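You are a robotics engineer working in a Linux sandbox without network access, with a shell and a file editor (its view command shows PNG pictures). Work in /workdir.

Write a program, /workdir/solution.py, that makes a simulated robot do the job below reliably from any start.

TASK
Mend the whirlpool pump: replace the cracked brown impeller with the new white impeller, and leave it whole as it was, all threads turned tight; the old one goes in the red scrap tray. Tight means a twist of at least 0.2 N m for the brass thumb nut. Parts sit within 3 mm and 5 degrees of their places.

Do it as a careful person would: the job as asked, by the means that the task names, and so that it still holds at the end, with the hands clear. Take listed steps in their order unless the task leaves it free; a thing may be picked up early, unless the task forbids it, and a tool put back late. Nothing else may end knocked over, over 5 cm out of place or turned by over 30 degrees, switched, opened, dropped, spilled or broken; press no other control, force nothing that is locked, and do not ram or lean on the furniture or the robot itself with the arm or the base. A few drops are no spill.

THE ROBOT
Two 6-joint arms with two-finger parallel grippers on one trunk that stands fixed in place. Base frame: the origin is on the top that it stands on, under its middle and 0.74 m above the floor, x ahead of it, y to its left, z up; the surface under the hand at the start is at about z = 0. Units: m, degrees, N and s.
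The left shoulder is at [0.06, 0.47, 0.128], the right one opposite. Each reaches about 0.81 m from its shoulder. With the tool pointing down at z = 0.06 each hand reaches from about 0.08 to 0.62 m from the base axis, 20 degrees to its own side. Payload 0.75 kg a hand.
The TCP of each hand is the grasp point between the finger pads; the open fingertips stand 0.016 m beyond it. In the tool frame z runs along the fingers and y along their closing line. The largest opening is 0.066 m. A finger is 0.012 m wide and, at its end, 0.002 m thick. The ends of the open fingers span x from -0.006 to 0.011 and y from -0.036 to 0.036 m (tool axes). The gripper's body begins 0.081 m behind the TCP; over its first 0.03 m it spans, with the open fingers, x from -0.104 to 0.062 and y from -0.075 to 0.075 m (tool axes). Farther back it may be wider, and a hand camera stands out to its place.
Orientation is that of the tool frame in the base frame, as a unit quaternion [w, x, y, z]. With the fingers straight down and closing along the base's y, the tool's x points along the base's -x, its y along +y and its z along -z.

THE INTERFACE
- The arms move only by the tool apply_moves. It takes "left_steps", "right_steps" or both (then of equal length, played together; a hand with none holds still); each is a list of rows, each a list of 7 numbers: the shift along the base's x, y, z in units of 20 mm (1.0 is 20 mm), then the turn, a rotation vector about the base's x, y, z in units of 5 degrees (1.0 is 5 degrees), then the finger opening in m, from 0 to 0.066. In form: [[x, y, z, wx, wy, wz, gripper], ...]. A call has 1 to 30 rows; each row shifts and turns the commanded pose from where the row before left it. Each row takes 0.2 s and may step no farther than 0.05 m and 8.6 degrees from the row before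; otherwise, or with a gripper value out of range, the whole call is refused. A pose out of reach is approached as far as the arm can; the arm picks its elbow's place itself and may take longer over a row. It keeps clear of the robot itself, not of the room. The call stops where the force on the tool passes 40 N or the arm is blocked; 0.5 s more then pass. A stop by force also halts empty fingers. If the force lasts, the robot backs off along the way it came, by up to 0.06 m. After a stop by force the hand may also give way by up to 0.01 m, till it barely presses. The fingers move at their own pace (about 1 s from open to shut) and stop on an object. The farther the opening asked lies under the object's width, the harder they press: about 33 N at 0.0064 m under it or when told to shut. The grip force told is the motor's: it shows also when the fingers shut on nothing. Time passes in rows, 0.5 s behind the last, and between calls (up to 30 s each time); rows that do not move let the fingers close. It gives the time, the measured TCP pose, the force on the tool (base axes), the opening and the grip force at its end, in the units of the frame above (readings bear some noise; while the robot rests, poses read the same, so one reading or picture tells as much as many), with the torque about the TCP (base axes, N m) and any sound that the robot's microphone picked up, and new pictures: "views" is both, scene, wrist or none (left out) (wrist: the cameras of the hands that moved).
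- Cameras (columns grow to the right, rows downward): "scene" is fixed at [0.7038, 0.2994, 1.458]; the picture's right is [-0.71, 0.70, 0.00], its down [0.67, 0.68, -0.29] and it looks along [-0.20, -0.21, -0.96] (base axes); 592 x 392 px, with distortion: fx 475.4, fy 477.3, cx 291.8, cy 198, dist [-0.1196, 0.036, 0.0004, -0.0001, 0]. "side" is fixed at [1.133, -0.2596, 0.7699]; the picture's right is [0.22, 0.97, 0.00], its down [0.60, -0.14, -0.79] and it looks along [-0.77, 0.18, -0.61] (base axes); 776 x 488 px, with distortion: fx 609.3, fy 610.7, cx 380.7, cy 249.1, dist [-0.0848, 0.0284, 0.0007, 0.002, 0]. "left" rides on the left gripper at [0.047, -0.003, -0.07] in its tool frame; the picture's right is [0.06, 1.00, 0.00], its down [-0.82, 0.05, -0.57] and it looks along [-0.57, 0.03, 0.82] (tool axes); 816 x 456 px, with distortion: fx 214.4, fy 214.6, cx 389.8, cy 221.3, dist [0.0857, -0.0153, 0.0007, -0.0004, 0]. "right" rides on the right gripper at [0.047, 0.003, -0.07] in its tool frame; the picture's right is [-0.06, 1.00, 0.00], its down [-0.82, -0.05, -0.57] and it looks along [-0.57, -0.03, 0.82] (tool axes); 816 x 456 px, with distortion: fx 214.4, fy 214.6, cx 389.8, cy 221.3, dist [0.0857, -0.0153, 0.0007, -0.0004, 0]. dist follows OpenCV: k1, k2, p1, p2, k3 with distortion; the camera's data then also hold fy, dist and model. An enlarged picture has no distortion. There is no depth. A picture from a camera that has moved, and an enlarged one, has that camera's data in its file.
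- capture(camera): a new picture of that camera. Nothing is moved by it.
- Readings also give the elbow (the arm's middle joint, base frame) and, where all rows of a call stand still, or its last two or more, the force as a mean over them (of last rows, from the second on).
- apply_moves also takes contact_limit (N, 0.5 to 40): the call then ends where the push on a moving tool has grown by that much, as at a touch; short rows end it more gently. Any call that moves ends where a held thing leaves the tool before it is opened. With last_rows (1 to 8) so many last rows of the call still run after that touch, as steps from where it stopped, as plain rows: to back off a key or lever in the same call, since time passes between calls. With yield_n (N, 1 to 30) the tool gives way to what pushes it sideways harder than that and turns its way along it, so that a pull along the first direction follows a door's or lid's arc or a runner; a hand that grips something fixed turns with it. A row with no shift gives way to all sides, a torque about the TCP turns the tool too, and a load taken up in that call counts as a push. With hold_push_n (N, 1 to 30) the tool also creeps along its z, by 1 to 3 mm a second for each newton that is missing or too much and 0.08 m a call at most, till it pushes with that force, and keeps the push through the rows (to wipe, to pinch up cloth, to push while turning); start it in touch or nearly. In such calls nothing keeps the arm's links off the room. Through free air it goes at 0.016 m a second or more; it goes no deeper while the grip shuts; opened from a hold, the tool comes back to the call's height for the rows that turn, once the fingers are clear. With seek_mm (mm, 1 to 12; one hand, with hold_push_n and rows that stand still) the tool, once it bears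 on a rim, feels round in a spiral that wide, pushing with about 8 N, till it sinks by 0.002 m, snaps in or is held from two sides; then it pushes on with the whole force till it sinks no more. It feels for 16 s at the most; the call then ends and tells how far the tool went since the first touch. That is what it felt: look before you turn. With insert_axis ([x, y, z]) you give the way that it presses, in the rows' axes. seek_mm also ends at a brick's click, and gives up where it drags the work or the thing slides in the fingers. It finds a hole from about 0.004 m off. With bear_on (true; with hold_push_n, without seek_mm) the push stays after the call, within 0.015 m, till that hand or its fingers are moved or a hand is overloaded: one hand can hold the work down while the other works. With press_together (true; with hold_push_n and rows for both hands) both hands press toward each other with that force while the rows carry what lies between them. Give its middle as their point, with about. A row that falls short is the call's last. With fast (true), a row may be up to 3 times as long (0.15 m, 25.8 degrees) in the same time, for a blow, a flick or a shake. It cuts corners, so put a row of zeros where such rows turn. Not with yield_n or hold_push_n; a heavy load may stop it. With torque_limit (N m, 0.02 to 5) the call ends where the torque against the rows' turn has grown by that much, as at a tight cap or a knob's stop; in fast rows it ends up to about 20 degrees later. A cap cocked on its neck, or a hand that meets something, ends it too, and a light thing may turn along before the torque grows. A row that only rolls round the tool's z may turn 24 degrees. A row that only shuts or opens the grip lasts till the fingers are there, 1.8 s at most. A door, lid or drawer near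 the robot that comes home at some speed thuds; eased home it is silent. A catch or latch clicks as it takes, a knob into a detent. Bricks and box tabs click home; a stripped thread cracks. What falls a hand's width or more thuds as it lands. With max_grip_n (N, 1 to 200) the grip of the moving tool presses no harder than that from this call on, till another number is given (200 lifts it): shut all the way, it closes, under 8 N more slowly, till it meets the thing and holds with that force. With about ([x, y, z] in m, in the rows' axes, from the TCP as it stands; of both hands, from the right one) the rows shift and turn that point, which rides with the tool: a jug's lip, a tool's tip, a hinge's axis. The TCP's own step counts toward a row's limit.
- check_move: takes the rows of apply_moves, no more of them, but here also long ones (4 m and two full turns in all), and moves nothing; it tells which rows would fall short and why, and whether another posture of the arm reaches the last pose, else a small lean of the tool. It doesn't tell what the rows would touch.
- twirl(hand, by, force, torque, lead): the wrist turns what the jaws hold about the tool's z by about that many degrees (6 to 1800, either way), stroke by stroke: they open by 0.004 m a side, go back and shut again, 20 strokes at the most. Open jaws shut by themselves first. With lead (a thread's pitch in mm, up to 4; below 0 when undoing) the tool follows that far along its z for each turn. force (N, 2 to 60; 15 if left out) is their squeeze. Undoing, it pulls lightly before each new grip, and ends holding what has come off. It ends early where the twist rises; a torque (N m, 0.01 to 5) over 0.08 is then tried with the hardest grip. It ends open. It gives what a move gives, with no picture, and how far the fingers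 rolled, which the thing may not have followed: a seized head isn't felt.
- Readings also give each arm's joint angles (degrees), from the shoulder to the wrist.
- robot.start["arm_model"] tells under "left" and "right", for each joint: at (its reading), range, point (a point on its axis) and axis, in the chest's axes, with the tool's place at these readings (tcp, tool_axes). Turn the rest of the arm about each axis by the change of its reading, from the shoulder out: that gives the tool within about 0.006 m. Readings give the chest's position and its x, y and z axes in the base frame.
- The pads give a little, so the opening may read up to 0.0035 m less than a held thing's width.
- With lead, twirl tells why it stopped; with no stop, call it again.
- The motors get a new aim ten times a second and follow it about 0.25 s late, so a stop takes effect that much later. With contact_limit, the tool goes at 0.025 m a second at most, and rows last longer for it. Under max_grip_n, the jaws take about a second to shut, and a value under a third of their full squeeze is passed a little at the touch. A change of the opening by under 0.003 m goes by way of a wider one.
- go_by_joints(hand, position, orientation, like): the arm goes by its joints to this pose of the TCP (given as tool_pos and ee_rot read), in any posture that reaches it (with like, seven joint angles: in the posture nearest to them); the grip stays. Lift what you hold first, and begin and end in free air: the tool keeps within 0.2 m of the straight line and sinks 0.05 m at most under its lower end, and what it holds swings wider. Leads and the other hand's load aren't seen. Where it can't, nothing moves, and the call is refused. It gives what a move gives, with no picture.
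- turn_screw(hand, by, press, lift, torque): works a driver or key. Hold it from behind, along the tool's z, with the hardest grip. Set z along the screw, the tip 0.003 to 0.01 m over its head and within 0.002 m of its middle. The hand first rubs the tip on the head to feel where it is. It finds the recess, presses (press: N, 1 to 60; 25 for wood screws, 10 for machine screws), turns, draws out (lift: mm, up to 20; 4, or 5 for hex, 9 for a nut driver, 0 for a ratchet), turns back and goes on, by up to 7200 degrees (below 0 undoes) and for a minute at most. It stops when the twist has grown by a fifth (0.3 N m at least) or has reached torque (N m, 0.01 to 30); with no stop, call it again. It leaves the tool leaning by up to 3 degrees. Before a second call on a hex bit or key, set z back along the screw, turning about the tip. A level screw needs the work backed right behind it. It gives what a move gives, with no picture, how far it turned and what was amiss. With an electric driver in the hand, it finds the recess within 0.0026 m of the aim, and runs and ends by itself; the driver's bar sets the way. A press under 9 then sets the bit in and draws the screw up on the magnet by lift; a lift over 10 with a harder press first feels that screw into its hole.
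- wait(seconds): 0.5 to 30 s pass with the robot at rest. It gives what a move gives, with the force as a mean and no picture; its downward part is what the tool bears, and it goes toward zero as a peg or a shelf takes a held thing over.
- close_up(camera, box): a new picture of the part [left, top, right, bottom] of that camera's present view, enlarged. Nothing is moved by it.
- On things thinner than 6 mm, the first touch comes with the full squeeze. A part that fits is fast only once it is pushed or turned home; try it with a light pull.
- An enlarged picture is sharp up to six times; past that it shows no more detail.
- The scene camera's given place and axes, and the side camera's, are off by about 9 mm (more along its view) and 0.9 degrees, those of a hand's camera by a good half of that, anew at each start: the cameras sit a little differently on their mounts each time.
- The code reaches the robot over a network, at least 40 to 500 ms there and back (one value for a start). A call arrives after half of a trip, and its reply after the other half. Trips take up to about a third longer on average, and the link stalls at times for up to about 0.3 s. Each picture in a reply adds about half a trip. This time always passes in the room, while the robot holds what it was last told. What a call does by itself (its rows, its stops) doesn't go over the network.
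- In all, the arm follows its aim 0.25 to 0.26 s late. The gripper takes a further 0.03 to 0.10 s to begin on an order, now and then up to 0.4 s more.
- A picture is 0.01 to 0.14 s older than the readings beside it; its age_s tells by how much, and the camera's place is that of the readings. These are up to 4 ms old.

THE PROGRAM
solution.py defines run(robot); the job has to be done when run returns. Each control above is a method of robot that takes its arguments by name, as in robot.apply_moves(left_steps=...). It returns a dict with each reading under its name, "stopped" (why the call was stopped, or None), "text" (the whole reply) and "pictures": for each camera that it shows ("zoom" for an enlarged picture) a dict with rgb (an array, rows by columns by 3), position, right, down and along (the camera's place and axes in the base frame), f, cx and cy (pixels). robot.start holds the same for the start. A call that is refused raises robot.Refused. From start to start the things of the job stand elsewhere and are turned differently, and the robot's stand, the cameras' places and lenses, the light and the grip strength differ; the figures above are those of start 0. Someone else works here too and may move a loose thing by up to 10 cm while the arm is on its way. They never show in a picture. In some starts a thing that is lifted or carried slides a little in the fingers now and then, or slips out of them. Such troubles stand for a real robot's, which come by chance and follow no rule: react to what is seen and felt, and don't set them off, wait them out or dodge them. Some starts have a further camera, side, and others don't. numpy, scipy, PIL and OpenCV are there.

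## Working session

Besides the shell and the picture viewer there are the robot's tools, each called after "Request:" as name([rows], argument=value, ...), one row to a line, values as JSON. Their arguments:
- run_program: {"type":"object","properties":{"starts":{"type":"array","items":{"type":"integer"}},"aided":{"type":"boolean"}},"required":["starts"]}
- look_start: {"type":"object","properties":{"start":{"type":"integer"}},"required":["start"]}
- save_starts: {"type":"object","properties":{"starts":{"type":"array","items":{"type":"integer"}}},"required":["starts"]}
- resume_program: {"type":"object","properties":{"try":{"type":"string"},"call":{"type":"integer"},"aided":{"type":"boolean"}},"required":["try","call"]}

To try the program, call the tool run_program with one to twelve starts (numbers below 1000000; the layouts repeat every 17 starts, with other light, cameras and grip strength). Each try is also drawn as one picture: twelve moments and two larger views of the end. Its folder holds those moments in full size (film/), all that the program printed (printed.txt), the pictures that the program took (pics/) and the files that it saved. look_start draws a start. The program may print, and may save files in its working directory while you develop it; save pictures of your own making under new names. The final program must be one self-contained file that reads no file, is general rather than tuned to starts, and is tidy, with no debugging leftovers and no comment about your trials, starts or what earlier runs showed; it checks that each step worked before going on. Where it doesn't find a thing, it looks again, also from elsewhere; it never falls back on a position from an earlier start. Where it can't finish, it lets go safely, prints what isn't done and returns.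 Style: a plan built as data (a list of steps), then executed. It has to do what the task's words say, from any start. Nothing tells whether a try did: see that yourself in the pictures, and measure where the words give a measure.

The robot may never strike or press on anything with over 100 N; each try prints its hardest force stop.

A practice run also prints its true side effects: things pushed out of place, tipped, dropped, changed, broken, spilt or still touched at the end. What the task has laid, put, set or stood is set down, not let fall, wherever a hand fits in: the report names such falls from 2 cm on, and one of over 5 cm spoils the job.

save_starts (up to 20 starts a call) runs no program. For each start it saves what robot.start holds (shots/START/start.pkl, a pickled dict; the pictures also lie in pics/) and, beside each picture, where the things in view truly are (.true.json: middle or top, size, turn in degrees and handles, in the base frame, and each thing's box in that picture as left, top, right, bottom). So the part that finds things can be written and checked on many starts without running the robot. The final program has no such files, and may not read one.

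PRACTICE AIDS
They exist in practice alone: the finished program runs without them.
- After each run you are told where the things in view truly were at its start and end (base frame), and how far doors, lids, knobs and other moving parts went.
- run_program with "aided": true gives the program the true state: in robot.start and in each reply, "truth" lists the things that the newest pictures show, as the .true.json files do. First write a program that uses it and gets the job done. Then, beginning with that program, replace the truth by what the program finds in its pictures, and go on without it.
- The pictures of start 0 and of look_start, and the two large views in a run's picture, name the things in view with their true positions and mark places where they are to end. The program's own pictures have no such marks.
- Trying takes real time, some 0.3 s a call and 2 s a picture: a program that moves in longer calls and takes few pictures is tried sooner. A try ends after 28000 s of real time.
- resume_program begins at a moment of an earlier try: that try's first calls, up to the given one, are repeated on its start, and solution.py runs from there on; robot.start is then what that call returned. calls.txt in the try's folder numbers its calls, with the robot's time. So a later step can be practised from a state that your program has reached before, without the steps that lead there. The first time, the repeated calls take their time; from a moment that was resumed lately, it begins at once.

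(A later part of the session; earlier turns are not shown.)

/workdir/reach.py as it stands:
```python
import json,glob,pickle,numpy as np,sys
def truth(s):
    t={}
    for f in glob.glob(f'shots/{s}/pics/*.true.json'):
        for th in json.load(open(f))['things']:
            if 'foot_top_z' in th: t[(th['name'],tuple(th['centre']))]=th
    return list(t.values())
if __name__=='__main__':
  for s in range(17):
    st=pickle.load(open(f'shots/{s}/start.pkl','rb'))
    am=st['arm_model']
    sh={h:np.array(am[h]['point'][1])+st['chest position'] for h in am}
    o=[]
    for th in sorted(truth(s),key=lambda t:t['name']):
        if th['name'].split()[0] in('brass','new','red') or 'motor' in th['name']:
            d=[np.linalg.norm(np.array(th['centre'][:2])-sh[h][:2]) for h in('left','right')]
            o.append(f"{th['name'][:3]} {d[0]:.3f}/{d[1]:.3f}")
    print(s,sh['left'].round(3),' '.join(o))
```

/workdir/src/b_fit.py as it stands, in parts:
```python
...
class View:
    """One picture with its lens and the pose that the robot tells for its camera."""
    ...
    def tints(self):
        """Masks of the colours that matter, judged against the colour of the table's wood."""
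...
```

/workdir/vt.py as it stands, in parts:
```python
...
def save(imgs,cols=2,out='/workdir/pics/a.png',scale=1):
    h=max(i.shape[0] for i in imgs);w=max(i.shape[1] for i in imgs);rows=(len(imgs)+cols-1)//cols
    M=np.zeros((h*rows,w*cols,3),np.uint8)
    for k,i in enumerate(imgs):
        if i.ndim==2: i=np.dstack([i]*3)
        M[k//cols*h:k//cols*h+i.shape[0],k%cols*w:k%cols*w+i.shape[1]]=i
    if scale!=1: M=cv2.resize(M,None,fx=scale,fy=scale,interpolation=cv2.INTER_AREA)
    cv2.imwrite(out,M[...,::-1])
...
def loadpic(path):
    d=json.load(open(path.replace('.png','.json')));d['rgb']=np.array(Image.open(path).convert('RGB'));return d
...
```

View /workdir/runs/017_start13/film.png

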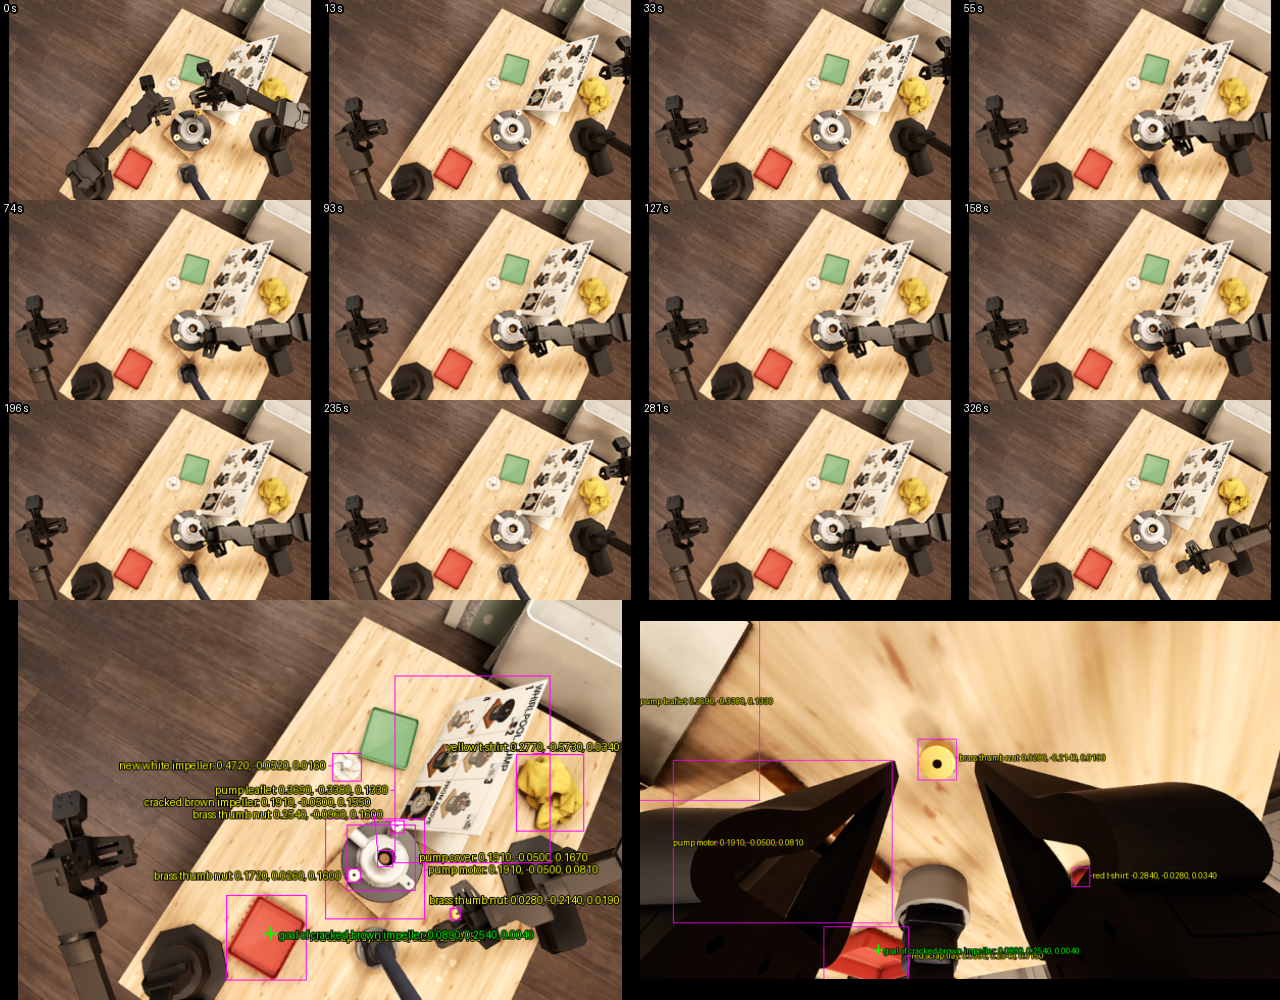

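```bash
cd /workdir && ls runs/017_start13/pics | grep png | head -20 | tr '\n' ' '; head -12 runs/017_start13/calls.txt | cut -c1-120; cat > sc.py <<'EOF'
from vt import *
exec(open('/workdir/reach.py').read().split("if __name__")[0])
def scenes():
    seen=set()
    for d in sorted(glob.glob('runs/011_start*')+[d for d in glob.glob('runs/*_start*') if int(d[5:8])>=17]):
        s=int(d.split('start')[1]);f=[f for f in sorted(glob.glob(d+'/pics/*_scene.png')) if '000_' not in f]
        if f and s not in seen: seen.add(s);yield s,View(loadpic(f[0]))
def thing(s,n): return [t for t in truth(s%17) if n in t['name']]
EOF
cat > t12.py <<'EOF'
from sc import *
ims=[]
for s,v in scenes():
    if s in(13,12,21):
        ims+=[v.rgb,(v.tints['paper']*127+v.tints['pale']*128).astype(np.uint8),(v.tints['dark']*255).astype(np.uint8)]
save(ims,3)
EOF
python3 t12.py
```

```text
000_left.png 000_right.png 000_scene.png 000_side.png 006_scene.png 009_left.png 010_left.png 011_zoom.png 014_scene.png 021_right.png 022_zoom.png 026_right.png 029_right.png 030_zoom.png 033_right.png 034_zoom.png 036_right.png 043_right.png 044_zoom.png 045_right.png 1 5.7 s apply_moves
2 6.9 s apply_moves
3 12.6 s apply_moves
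4 12.7 s capture
5 20.1 s apply_moves
6 20.2 s capture
7 21.6 s capture
8 21.8 s close_up
9 32.8 s apply_moves
10 32.9 s capture
11 38.5 s apply_moves
12 39.5 s apply_moves
```

View /workdir/pics/a.png

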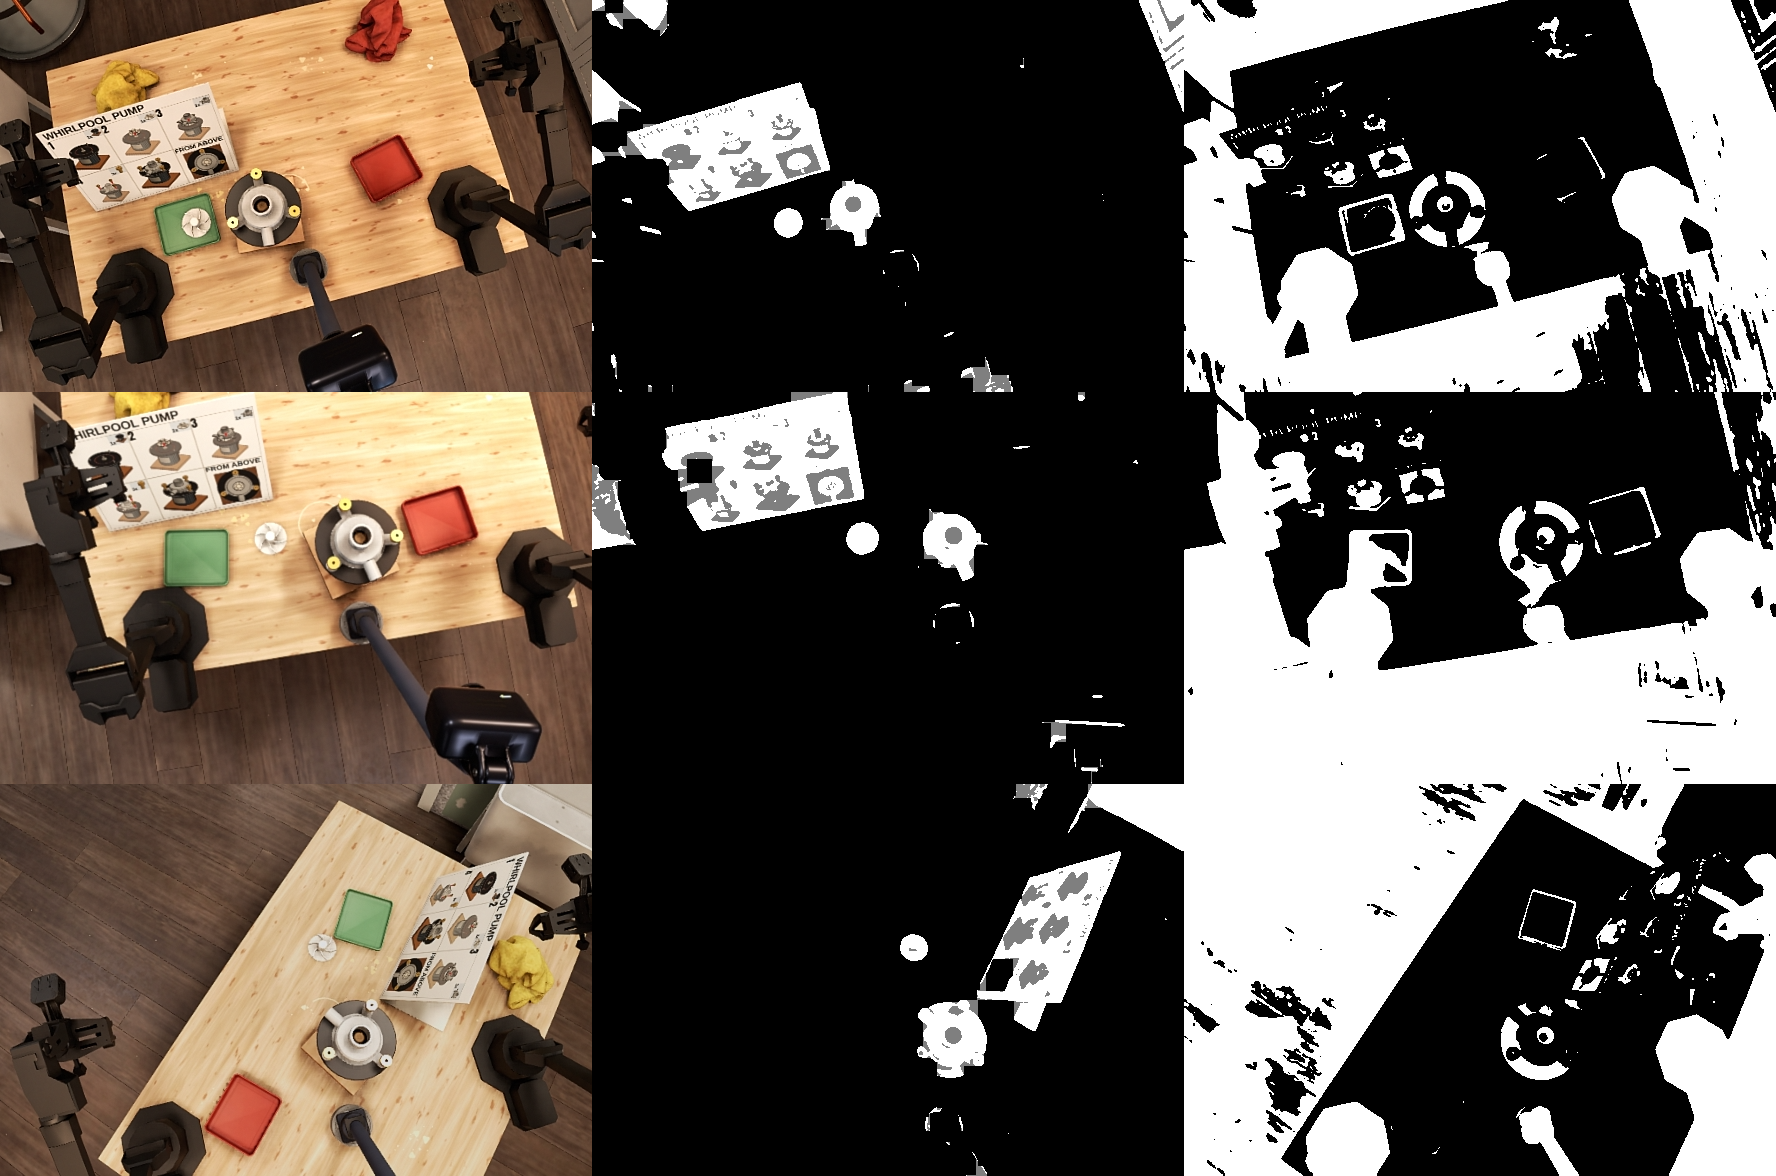

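```bash
cd /workdir && ls && wc -l src/*.py && cat mk.sh && cat src/a_geom.py src/b_fit.py
```

```text
__pycache__
bak
exp
fake.py
g0.pkl
lay.py
mk.sh
mont.py
ov.py
pics
reach.py
runs
sc.py
shots
solution.py
src
start0
t1.py
t10.py
t11.py
t12.py
t2.py
t3.py
t4.py
t5.py
t6.py
t7.py
t8.py
t9.py
vt.py
vt2.py
  111 src/a_geom.py
  351 src/b_fit.py
  106 src/c_shapes.py
  254 src/d_arm.py
  202 src/e_room.py
  181 src/f_eyes.py
  298 src/g_job.py
   42 src/h_plan.py
 1545 total
#!/bin/bash
cd /workdir; cat src/[a-h]_*.py "$@" > solution.py; python3 -m py_compile solution.py
from dataclasses import dataclass
from functools import cached_property
from itertools import product

import cv2
import numpy as np
from scipy.spatial.transform import Rotation

MM = 0.001
UP = np.array([0.0, 0.0, 1.0])


# ---------------------------------------------------------------- poses

def pose(position=(0, 0, 0), rotation=None):
    """A 4 x 4 pose from a position and a 3 x 3 rotation."""
    matrix = np.eye(4)
    matrix[:3, 3] = position
    if rotation is not None:
        matrix[:3, :3] = rotation
    return matrix


def turn(vector):
    """The rotation matrix of a rotation vector given in degrees."""
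    return cv2.Rodrigues(np.radians(np.asarray(vector, float)))[0]


def turn_vector(rotation):
    return Rotation.from_matrix(rotation[:3, :3]).as_rotvec(degrees=True)


def upright(position, yaw=0.0):
    return pose(position, turn([0, 0, yaw]))


def inverse(matrix):
    return pose(-matrix[:3, :3].T @ matrix[:3, 3], matrix[:3, :3].T)


def carry(matrix, points):
    return np.asarray(points) @ matrix[:3, :3].T + matrix[:3, 3]


def yaw_of(matrix):
    return np.degrees(np.arctan2(matrix[1, 0] - matrix[0, 1], matrix[0, 0] + matrix[1, 1]))


def tilt_of(matrix):
    return angle_between(matrix[..., :3, 2], UP)


def shifted(at, shift):
    at = np.array(at)
    at[..., :3, 3] += shift
    return at


def heading(angle):
    angle = np.radians(angle)
    return np.stack([np.cos(angle), np.sin(angle), np.zeros_like(angle)], -1)


def bearing(vector):
    return np.degrees(np.arctan2(vector[..., 1], vector[..., 0]))


def wrap(angle):
    return (angle + 180) % 360 - 180


def norm(vector):
    return float(np.linalg.norm(vector))


def lengths(vectors):
    return np.linalg.norm(vectors, axis=-1)


def unit(vectors):
    return vectors / (lengths(vectors)[..., None] + 1e-12)


def angle_between(first, second):
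    return np.degrees(np.arccos(np.clip(np.sum(first * second, -1), -1, 1)))


def excess(values):
    return np.maximum(values, 0)


def grid(middle, span, pitch):
    """A level square of points round a middle."""
    ticks = np.arange(-np.ceil(span / pitch), np.ceil(span / pitch) + 1) * pitch
    return middle + np.stack(np.meshgrid(ticks, ticks, [0.0]), -1)[:, :, 0]


def circle(radius, height, count=16):
    return radius * heading(np.arange(count) * 360 / count) + height * UP


def polygon(corners, count):
    """So many points on each side of a closed polygon."""
    corners = np.array(corners, float)
    return np.vstack([np.linspace(a, b, count, endpoint=False) for a, b in zip(corners, np.roll(corners, -1, 0))])


def rectangle(half_x, half_y, height, count=6):
    return polygon([(half_x * i, half_y * j, height) for i, j in ((1, 1), (-1, 1), (-1, -1), (1, -1))], count)


# ---------------------------------------------------------------- pictures

WOOD = np.array([0.19, 0.34, 5.25])


class View:
    """One picture with its lens and the pose that the robot tells for its camera."""

    def __init__(self, picture):
        self.rgb = np.asarray(picture["rgb"])
        self.size = np.array(self.rgb.shape[1::-1])
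        self.focal = np.array([picture["f"], picture.get("fy", picture["f"])], float)
        self.centre = np.array([picture["cx"], picture["cy"]], float)
        self.dist = np.asarray(picture.get("dist", np.zeros(5)), float)
        u, _, vt = np.linalg.svd(np.column_stack([picture[k] for k in ("right", "down", "along")]))
        self.pose = pose(picture["position"], u @ vt)
        self.smooth = cv2.GaussianBlur(self.rgb.astype(np.float32), (0, 0), 0.8)
        self.hidden = np.zeros(self.rgb.shape[:2], np.uint8)
        self.maps = {}

    def project(self, points):
        """Pixels of points in the camera's frame; what the lens can't see lands far outside."""
        points = np.asarray(points, float)
        xy = points[..., :2] / np.maximum(points[..., 2:], 1e-3)
        x, y = xy[..., 0], xy[..., 1]
        k1, k2, p1, p2, k3 = self.dist
        r2 = np.minimum(x * x + y * y, 4.5)
        gain = 1 + r2 * (k1 + r2 * (k2 + r2 * k3))
        bent = np.stack([x * gain + 2 * p1 * x * y + p2 * (r2 + 2 * x * x),
                         y * gain + p1 * (r2 + 2 * y * y) + 2 * p2 * x * y], -1)
        return bent * self.focal + self.centre

    def rays(self, pixels):
        """Directions of pixels in the camera's frame, at unit depth."""
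        pixels = np.asarray(pixels, float)
        rays = np.concatenate([(pixels - self.centre) / self.focal, np.ones(pixels.shape[:-1] + (1,))], -1)
        for _ in range(12):
            rays[..., :2] -= 0.8 * (self.project(rays) - pixels) / self.focal
        return rays

    def shows(self, pixels, margin=3):
        inside = np.all((pixels > margin) & (pixels < self.size - 1 - margin), -1)
        spot = np.where(inside[..., None], pixels, 0).round().astype(int)
        return inside & (self.hidden[spot[..., 1], spot[..., 0]] == 0)

    def edge_maps(self, blur):
        """For 16 directions of brightening, then 16 of either sign: how near such an edge runs, from 0 to 1."""
        if blur not in self.maps:
            dx, dy = (cv2.Sobel(self.smooth, cv2.CV_32F, i, 1 - i, scale=0.125) for i in (1, 0))
            channel = np.argmax(dx * dx + dy * dy, 2)[..., None]
            sign = np.sign(np.take_along_axis(dx, channel, 2)[..., 0] * dx.sum(2)
                           + np.take_along_axis(dy, channel, 2)[..., 0] * dy.sum(2))
            dx, dy = (np.take_along_axis(d, channel, 2)[..., 0] * sign for d in (dx, dy))
            strength = np.hypot(dx, dy) / (0.6 + self.smooth.mean(2) / 250) * (self.hidden == 0)
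            worth, angle = strength ** 2 / (strength ** 2 + 64), np.arctan2(dy, dx)
            disc = cv2.getStructuringElement(cv2.MORPH_ELLIPSE, (2 * blur + 1,) * 2)
            maps = [worth * np.maximum(np.cos(angle - k * np.pi / 8), 0) ** 12 for k in range(16)]
            maps = [cv2.GaussianBlur(cv2.dilate(m.astype(np.float32), disc), (0, 0), 0.6 * blur) for m in maps]
            self.maps[blur] = np.array(maps + [np.maximum(maps[k], maps[k - 8]) for k in range(16)])
        return self.maps[blur]

    @cached_property
    def tints(self):
        """Masks of the colours that matter, judged against the colour of the table's wood."""
        logs = np.log(self.smooth + 8)
        tone = np.dstack([logs[..., 0] - logs[..., 1], logs[..., 1] - logs[..., 2], logs[..., 1]])
        likely = np.all(np.abs(tone - WOOD) < (0.14, 0.18, 0.4), 2)
        wood = np.median(tone[likely], 0) if likely.mean() > 0.03 else WOOD
        red, yellow, light = np.moveaxis(tone - wood, 2, 0)
        tints = dict(wood=(np.abs(red) < 0.14) & (yellow > -0.15) & (yellow < 0.22) & (light > -0.5),
                     pale=(tone[..., 1] < 0.6 * wood[1]) & (red < 0) & (tone[..., 0] > -0.04) & (light > -0.65),
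                     red=(red > 0.27) & (logs[..., 0] > wood[2] - 1.0),
                     brass=(yellow > 0.2) & (red < 0.12) & (light > -0.7),
                     dark=logs[..., 0] < wood[2] - 0.45)
        span = np.ones((int(self.focal[0] / 25),) * 2, np.uint8)
        tints["paper"] = cv2.morphologyEx(tints["pale"].astype(np.uint8), cv2.MORPH_CLOSE, span) > 0
        rough = cv2.morphologyEx(logs[..., 0], cv2.MORPH_GRADIENT, np.ones((5, 5), np.uint8))
        tints["plain red"] = tints["red"] & (rough < 0.08)
        return tints

    def read_off(self, mask, points):
        """For points of the camera's frame: which are seen and lie in the mask, and which are seen at all."""
        pixels = self.project(points)
        seen = self.shows(pixels, 1) & (points[..., 2] > 0.02)
        spot = np.where(seen[..., None], pixels, 0).round().astype(int)
        return seen & mask[spot[..., 1], spot[..., 0]], seen

    def hide(self, points):
        """Masks what lies behind the hull of these points of the camera's frame."""
        hull = [cv2.convexHull(np.clip(self.project(points), -20000, 20000).astype(np.int32))]
        cv2.fillPoly(self.hidden, hull, 1)
        cv2.polylines(self.hidden, hull, True, 1, int(3 + 0.02 * self.focal[0]))
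        self.maps = {}

    def sample(self, pixels):
        spots = np.asarray(pixels, np.float32)
        return cv2.remap(self.smooth, spots[..., 0], spots[..., 1], cv2.INTER_LINEAR, borderMode=cv2.BORDER_REPLICATE)


# ---------------------------------------------------------------- shapes and their edges

class Lathe:
    """A turned body. Its profile lists (radius, height, mark) in mm, up the outside and in over the top.

    Marks: "o" an edge only where it is an outline, "e" also where both of its faces show, "x" never.
    A further "+" or "-" tells that the picture gets brighter or darker away from the axis.
    """

    def __init__(self, profile, place=np.eye(4), facets=0, arc=None):
        self.profile, self.place, self.facets, self.arc = profile, place, facets, arc
        self.points = np.array([p[:2] for p in profile], float) * MM
        self.middle = carry(place, [0, 0, self.points[:, 1].mean()])
        step = np.diff(self.points, axis=0)
        normals = np.column_stack([step[:, 1], -step[:, 0]]) / np.hypot(*step.T)[:, None]
        self.normals = np.vstack([[0, -1], normals, [0, 1]])
        slim = np.cos(np.pi / facets) if facets else 1.0
        self.drums = [(min(a[0], b[0]) * slim, a[1], b[1]) for a, b in zip(self.points, self.points[1:])
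                      if b[1] > a[1]]

    def moved(self, place):
        return Lathe(self.profile, place @ self.place, self.facets, self.arc)

    def edges(self, eye):
        """Rows of point, tangent, point just clear of the surface, brightness step and whether it shows."""
        eye = carry(inverse(self.place), eye)
        rows = []
        for i, ((r, z), (_, _, mark)) in enumerate(zip(self.points, self.profile)):
            sign = ("+" in mark) - ("-" in mark)
            if "x" not in mark:
                rows.append(self._ring(eye, r, z, self.normals[i], self.normals[i + 1], mark, sign))
            if i and z - self.points[i - 1, 1] > 4 * MM and r == self.points[i - 1, 0]:
                rows.append(self._wall(eye, r, self.points[i - 1, 1], z, sign))
        if not rows:
            return np.zeros((0, 11))
        rows = np.vstack(rows)
        rows[:, 0:3] = carry(self.place, rows[:, 0:3])
        rows[:, 3:6] = rows[:, 3:6] @ self.place[:3, :3].T
        rows[:, 6:9] = carry(self.place, rows[:, 6:9])
        return rows

    def _ring(self, eye, r, z, below, above, mark, sign):
        count = 24 * int(np.clip(round(r / (8 * MM)) + 1, 1, 6))
        angle = (np.arange(count) + 0.5) * 2 * np.pi / count
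        facing, radius = angle, np.full(count, r)
        if self.facets:
            pitch = 2 * np.pi / self.facets
            facing = (np.floor(angle / pitch) + 0.5) * pitch
            radius = r * np.cos(pitch / 2) / np.cos(angle - facing)
        out = np.column_stack([np.cos(facing), np.sin(facing), np.zeros(count)])
        points = np.column_stack([radius * np.cos(angle), radius * np.sin(angle), np.full(count, z)])
        sight = eye - points
        sight /= np.linalg.norm(sight, axis=1)[:, None]
        faces = [n[0] * out + n[1] * UP for n in (below, above)]
        lit = [np.sum(face * sight, 1) for face in faces]
        shows = (np.maximum(*lit) > 0) if "e" in mark else (lit[0] * lit[1] < 0)
        if self.arc:
            shows &= np.abs(wrap(np.degrees(angle))) <= self.arc
        clear = points + 0.8 * MM * (faces[0] + faces[1])
        return np.column_stack([points, np.cross(UP, out), clear, np.full(count, sign), shows])

    @staticmethod
    def _wall(eye, r, low, high, sign):
        heights = np.linspace(low + MM, high - MM, 12)
        spread = np.degrees(np.arccos(min(1.0, r / max(norm(eye[:2]), 1e-6))))
        rows = []
        for side in (-1, 1):
            out = heading(bearing(eye) + side * spread)
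            points = r * out + heights[:, None] * UP
            rows.append(np.column_stack([points, np.tile(side * UP, (12, 1)), points + 0.8 * MM * out,
                                         np.full(12, sign), np.full(12, spread > 25)]))
        return np.vstack(rows)

    def blocks(self, points, eye):
        """Which of the sight lines from the points to the eye pass through this body."""
        back = inverse(self.place)
        start = carry(back, points)
        way = carry(back, eye) - start
        a = np.sum(way[:, :2] ** 2, 1) + 1e-12
        middle = -np.sum(way[:, :2] * start[:, :2], 1) / a
        miss = np.sum((start[:, :2] + middle[:, None] * way[:, :2]) ** 2, 1)
        rise = np.where(np.abs(way[:, 2]) < 1e-9, 1e-9, way[:, 2])
        blocked = np.zeros(len(start), bool)
        for r, low, high in self.drums:
            half = np.sqrt(np.maximum(r * r - miss, 0) / a)
            t0, t1 = (low - start[:, 2]) / rise, (high - start[:, 2]) / rise
            enter = np.maximum(np.maximum(middle - half, np.minimum(t0, t1)), 0)
            blocked |= enter < np.minimum(middle + half, np.maximum(t0, t1))
        return blocked


class Ridge:
    """A straight edge between two points (mm). With a sign of 1 it is brighter on its right hand in the picture."""

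    drums = ()

    def __init__(self, start, end, count, sign=0):
        self.ends, self.count, self.sign = np.array([start, end], float) * MM, count, sign
        self.middle = self.ends.mean(0)

    def moved(self, place):
        return Ridge(*carry(place, self.ends) / MM, self.count, self.sign)

    def edges(self, eye):
        points = np.linspace(*self.ends, self.count + 2)[1:-1]
        rest = np.ones((self.count, 1))
        return np.hstack([points, rest * unit(self.ends[1] - self.ends[0]), points, rest * self.sign, rest])


def moved(shape, place):
    return [body.moved(place) for body in shape]


def outline(shape, eye):
    """The edge rows of a shape, with those marked as not showing that it hides itself."""
    rows = np.vstack([body.edges(eye) for body in shape])
    for body in shape:
        if body.drums:
            seen = np.flatnonzero(rows[:, 10])
            rows[seen[body.blocks(rows[seen, 6:9], eye)], 10] = 0
    return rows


def trace(view, rows, at):
    """Pixels and picture normals (pointing away from the body's axis) of edge rows, and which of them show."""
    points = carry(at, rows[:, :3])
    pixels = view.project(points)
    along = view.project(points + 1e-4 * rows[:, 3:6] @ at[:3, :3].T) - pixels
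    normals = np.column_stack([-along[:, 1], along[:, 0]]) / (np.hypot(*along.T)[:, None] + 1e-12)
    return pixels, normals, (rows[:, 10] > 0) & (points[:, 2] > 0.01) & view.shows(pixels)


def match_edges(view, pixels, normals, signs, reach):
    """For each model point: the offset along its normal to the likeliest picture edge, and that edge's worth."""
    half = int(np.ceil(2.5 * reach)) + 2
    offsets = np.arange(-half, half + 1.0)
    line = pixels[:, None] + offsets[None, :, None] * normals[:, None]
    across = np.column_stack([normals[:, 1], -normals[:, 0]])[:, None]
    colours = sum(view.sample(line + k * across) for k in (-1.5, 0, 1.5)) / 3
    slope = (colours[:, 2:] - colours[:, :-2]) / 2
    strength = np.sqrt(np.mean(slope ** 2, 2)) / (0.6 + colours[:, 1:-1].mean(2) / 250)
    strength *= slope.sum(2) * signs[:, None] >= 0
    before, here, after = strength[:, :-2], strength[:, 1:-1], strength[:, 2:]
    peaks = (here >= before) & (here > after) & (here > 2.0) & view.shows(line[:, 2:-2], 1)
    place = offsets[2:-2] + 0.5 * (before - after) / np.minimum(before - 2 * here + after, -1e-6) * peaks
    worth = peaks * here / (here + 10.0)
    best = np.argmax(worth * np.exp(-0.5 * (place / reach) ** 2), 1)
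    index = np.arange(len(pixels))
    return place[index, best], worth[index, best]


def nudge(at, step, pivot):
    """A pose turned (degrees) about a pivot of its own frame and shifted (mm), both in its own axes."""
    spin = turn(step[3:])
    return at @ pose(pivot - spin @ pivot + step[:3] * MM, spin)


def fit_shape(views, shape, guess, slack, reaches=(6, 4, 3, 2, 1.5, 1, 1)):
    """The pose of a shape in the camera's frame that lays its edges on those of the views.

    slack gives how far the guess may be off: three shifts (mm) and three turns (degrees) in the shape's axes.
    Returns the pose, the share of the edges in view that were matched, and how many those are.
    """
    pivot = np.mean([body.middle for body in shape], 0)
    state, slack = np.zeros(6), np.maximum(slack, 1e-3)
    share, count = 0.0, 0
    for reach in reaches:
        at = nudge(guess, state, pivot)
        rows = outline(shape, inverse(at)[:3, 3])
        slopes, gaps, worths = [], [], []
        for view in views:
            pixels, normals, seen = trace(view, rows, at)
            if seen.sum() < 5:
                continue
            pixels, normals, points = pixels[seen], normals[seen], rows[seen, :3]
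            gap, worth = match_edges(view, pixels, normals, rows[seen, 9], reach)
            moves = [view.project(carry(nudge(guess, state + 0.01 * e, pivot), points)) - pixels for e in np.eye(6)]
            slopes.append(np.column_stack([np.sum(m * normals, 1) / 0.01 for m in moves]))
            gaps.append(gap)
            worths.append(worth)
        if not gaps:
            return at, 0.0, 0
        slopes, gaps, worths = np.vstack(slopes), np.concatenate(gaps), np.concatenate(worths)
        step = np.zeros(6)
        for _ in range(4):
            rest = gaps - slopes @ step
            weights = 0.15 * worths / reach ** 2 / (1 + (rest / (0.7 * reach)) ** 2) ** 2
            step = np.linalg.solve(slopes.T @ (weights[:, None] * slopes) + np.diag(slack ** -2.0),
                                   slopes.T @ (weights * gaps) - state / slack ** 2)
        state += step
        hits = np.minimum(worths / 0.35, 1) * np.exp(-0.5 * ((gaps - slopes @ step) / reach) ** 2)
        share, count = float(hits.mean()), len(gaps)
    return nudge(guess, state, pivot), share, count


def search_shape(view, shape, guesses, span, blur=3, keep=4):
    """The best few poses among the guesses, each shifted in its own xy plane by up to span (m)."""
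    maps, found = view.edge_maps(blur), []
    for guess in guesses:
        rows = outline(shape, inverse(guess)[:3, 3])
        rows = rows[rows[:, 10] > 0]
        rows = rows[np.linspace(0, len(rows) - 1, min(len(rows), 220)).astype(int)]
        _, normals, _ = trace(view, rows, guess)
        bins = np.round(np.arctan2(normals[:, 1], normals[:, 0]) * 8 / np.pi).astype(int)
        bins = np.where(rows[:, 9] == 0, bins % 16 + 16, (bins + 8 * (rows[:, 9] < 0)) % 16)
        points = carry(guess, rows[:, :3])
        pitch = 1.2 * blur * max(np.median(points[:, 2]), 0.05) / view.focal[0]
        shifts = grid(np.zeros(3), span, pitch)
        pixels = view.project(points + (shifts @ guess[:3, :3].T)[:, :, None])
        seen = view.shows(pixels)
        spot = np.where(seen[..., None], pixels, 0).round().astype(int)
        score = np.where(seen, maps[bins, spot[..., 1], spot[..., 0]], 0.25).mean(2).astype(np.float32)
        for j, i in np.argwhere(score >= cv2.dilate(score, np.ones((5, 5), np.uint8))):
            found.append((score[j, i], guess @ pose(shifts[j, i])))
    found.sort(key=lambda item: -item[0])
    return [at for _, at in found[:keep]]


def find_shape(view, shape, guesses, span, slack, blur=3, keep=4):
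    """Searches for a shape and fits it; gives what fit_shape gives for the best match."""
    reaches = tuple(blur * k for k in (2.5, 2, 1.5, 1.2, 1)) + (2, 1.5, 1, 1)
    fits = [fit_shape([view], shape, at, slack, reaches)
            for at in search_shape(view, shape, guesses, span, blur, keep)]
    return max(fits, key=lambda fit: (fit[1] - 0.25) * np.sqrt(fit[2]))


def search_pattern(view, camera, pattern, middle, span, pitch, yaws):
    """The score and the upright pose with which a pattern of colours fits best round the middle.

    A pattern lists (points in mm, tint, whether they show it).
    """
    def scores(spots, yaw):
        total = 0
        for points, tint, wanted in pattern:
            placed = carry(inverse(camera), spots)[..., None, :] + points * MM @ (camera[:3, :3].T @ turn(UP * yaw)).T
            hits, seen = view.read_off(view.tints[tint], placed)
            right = (hits if wanted else seen & ~hits).sum(-1)
            total = total + (right + 0.6 * (~seen).sum(-1)) / len(points)
        return total / len(pattern)

    found, spots = [], grid(middle, span, pitch)
    coarse = np.array([scores(spots, yaw) for yaw in yaws])
    best = coarse.max(0)
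    for _ in range(3):
        j, i = np.unravel_index(best.argmax(), best.shape)
        near = grid(spots[j, i], pitch, pitch / 4).reshape(-1, 3)
        turns = yaws[coarse[:, j, i].argmax()] + np.ptp(yaws[:2]) * np.linspace(-1, 1, 9)
        fine = np.array([scores(near, yaw) for yaw in turns])
        k, n = np.nonzero(fine >= fine.max() - 0.01)
        found.append((fine.max(), upright(near[n].mean(0), turns[k].mean())))
        best[max(j - 4, 0):j + 5, max(i - 4, 0):i + 5] = -1
    return max(found, key=lambda item: item[0])
```

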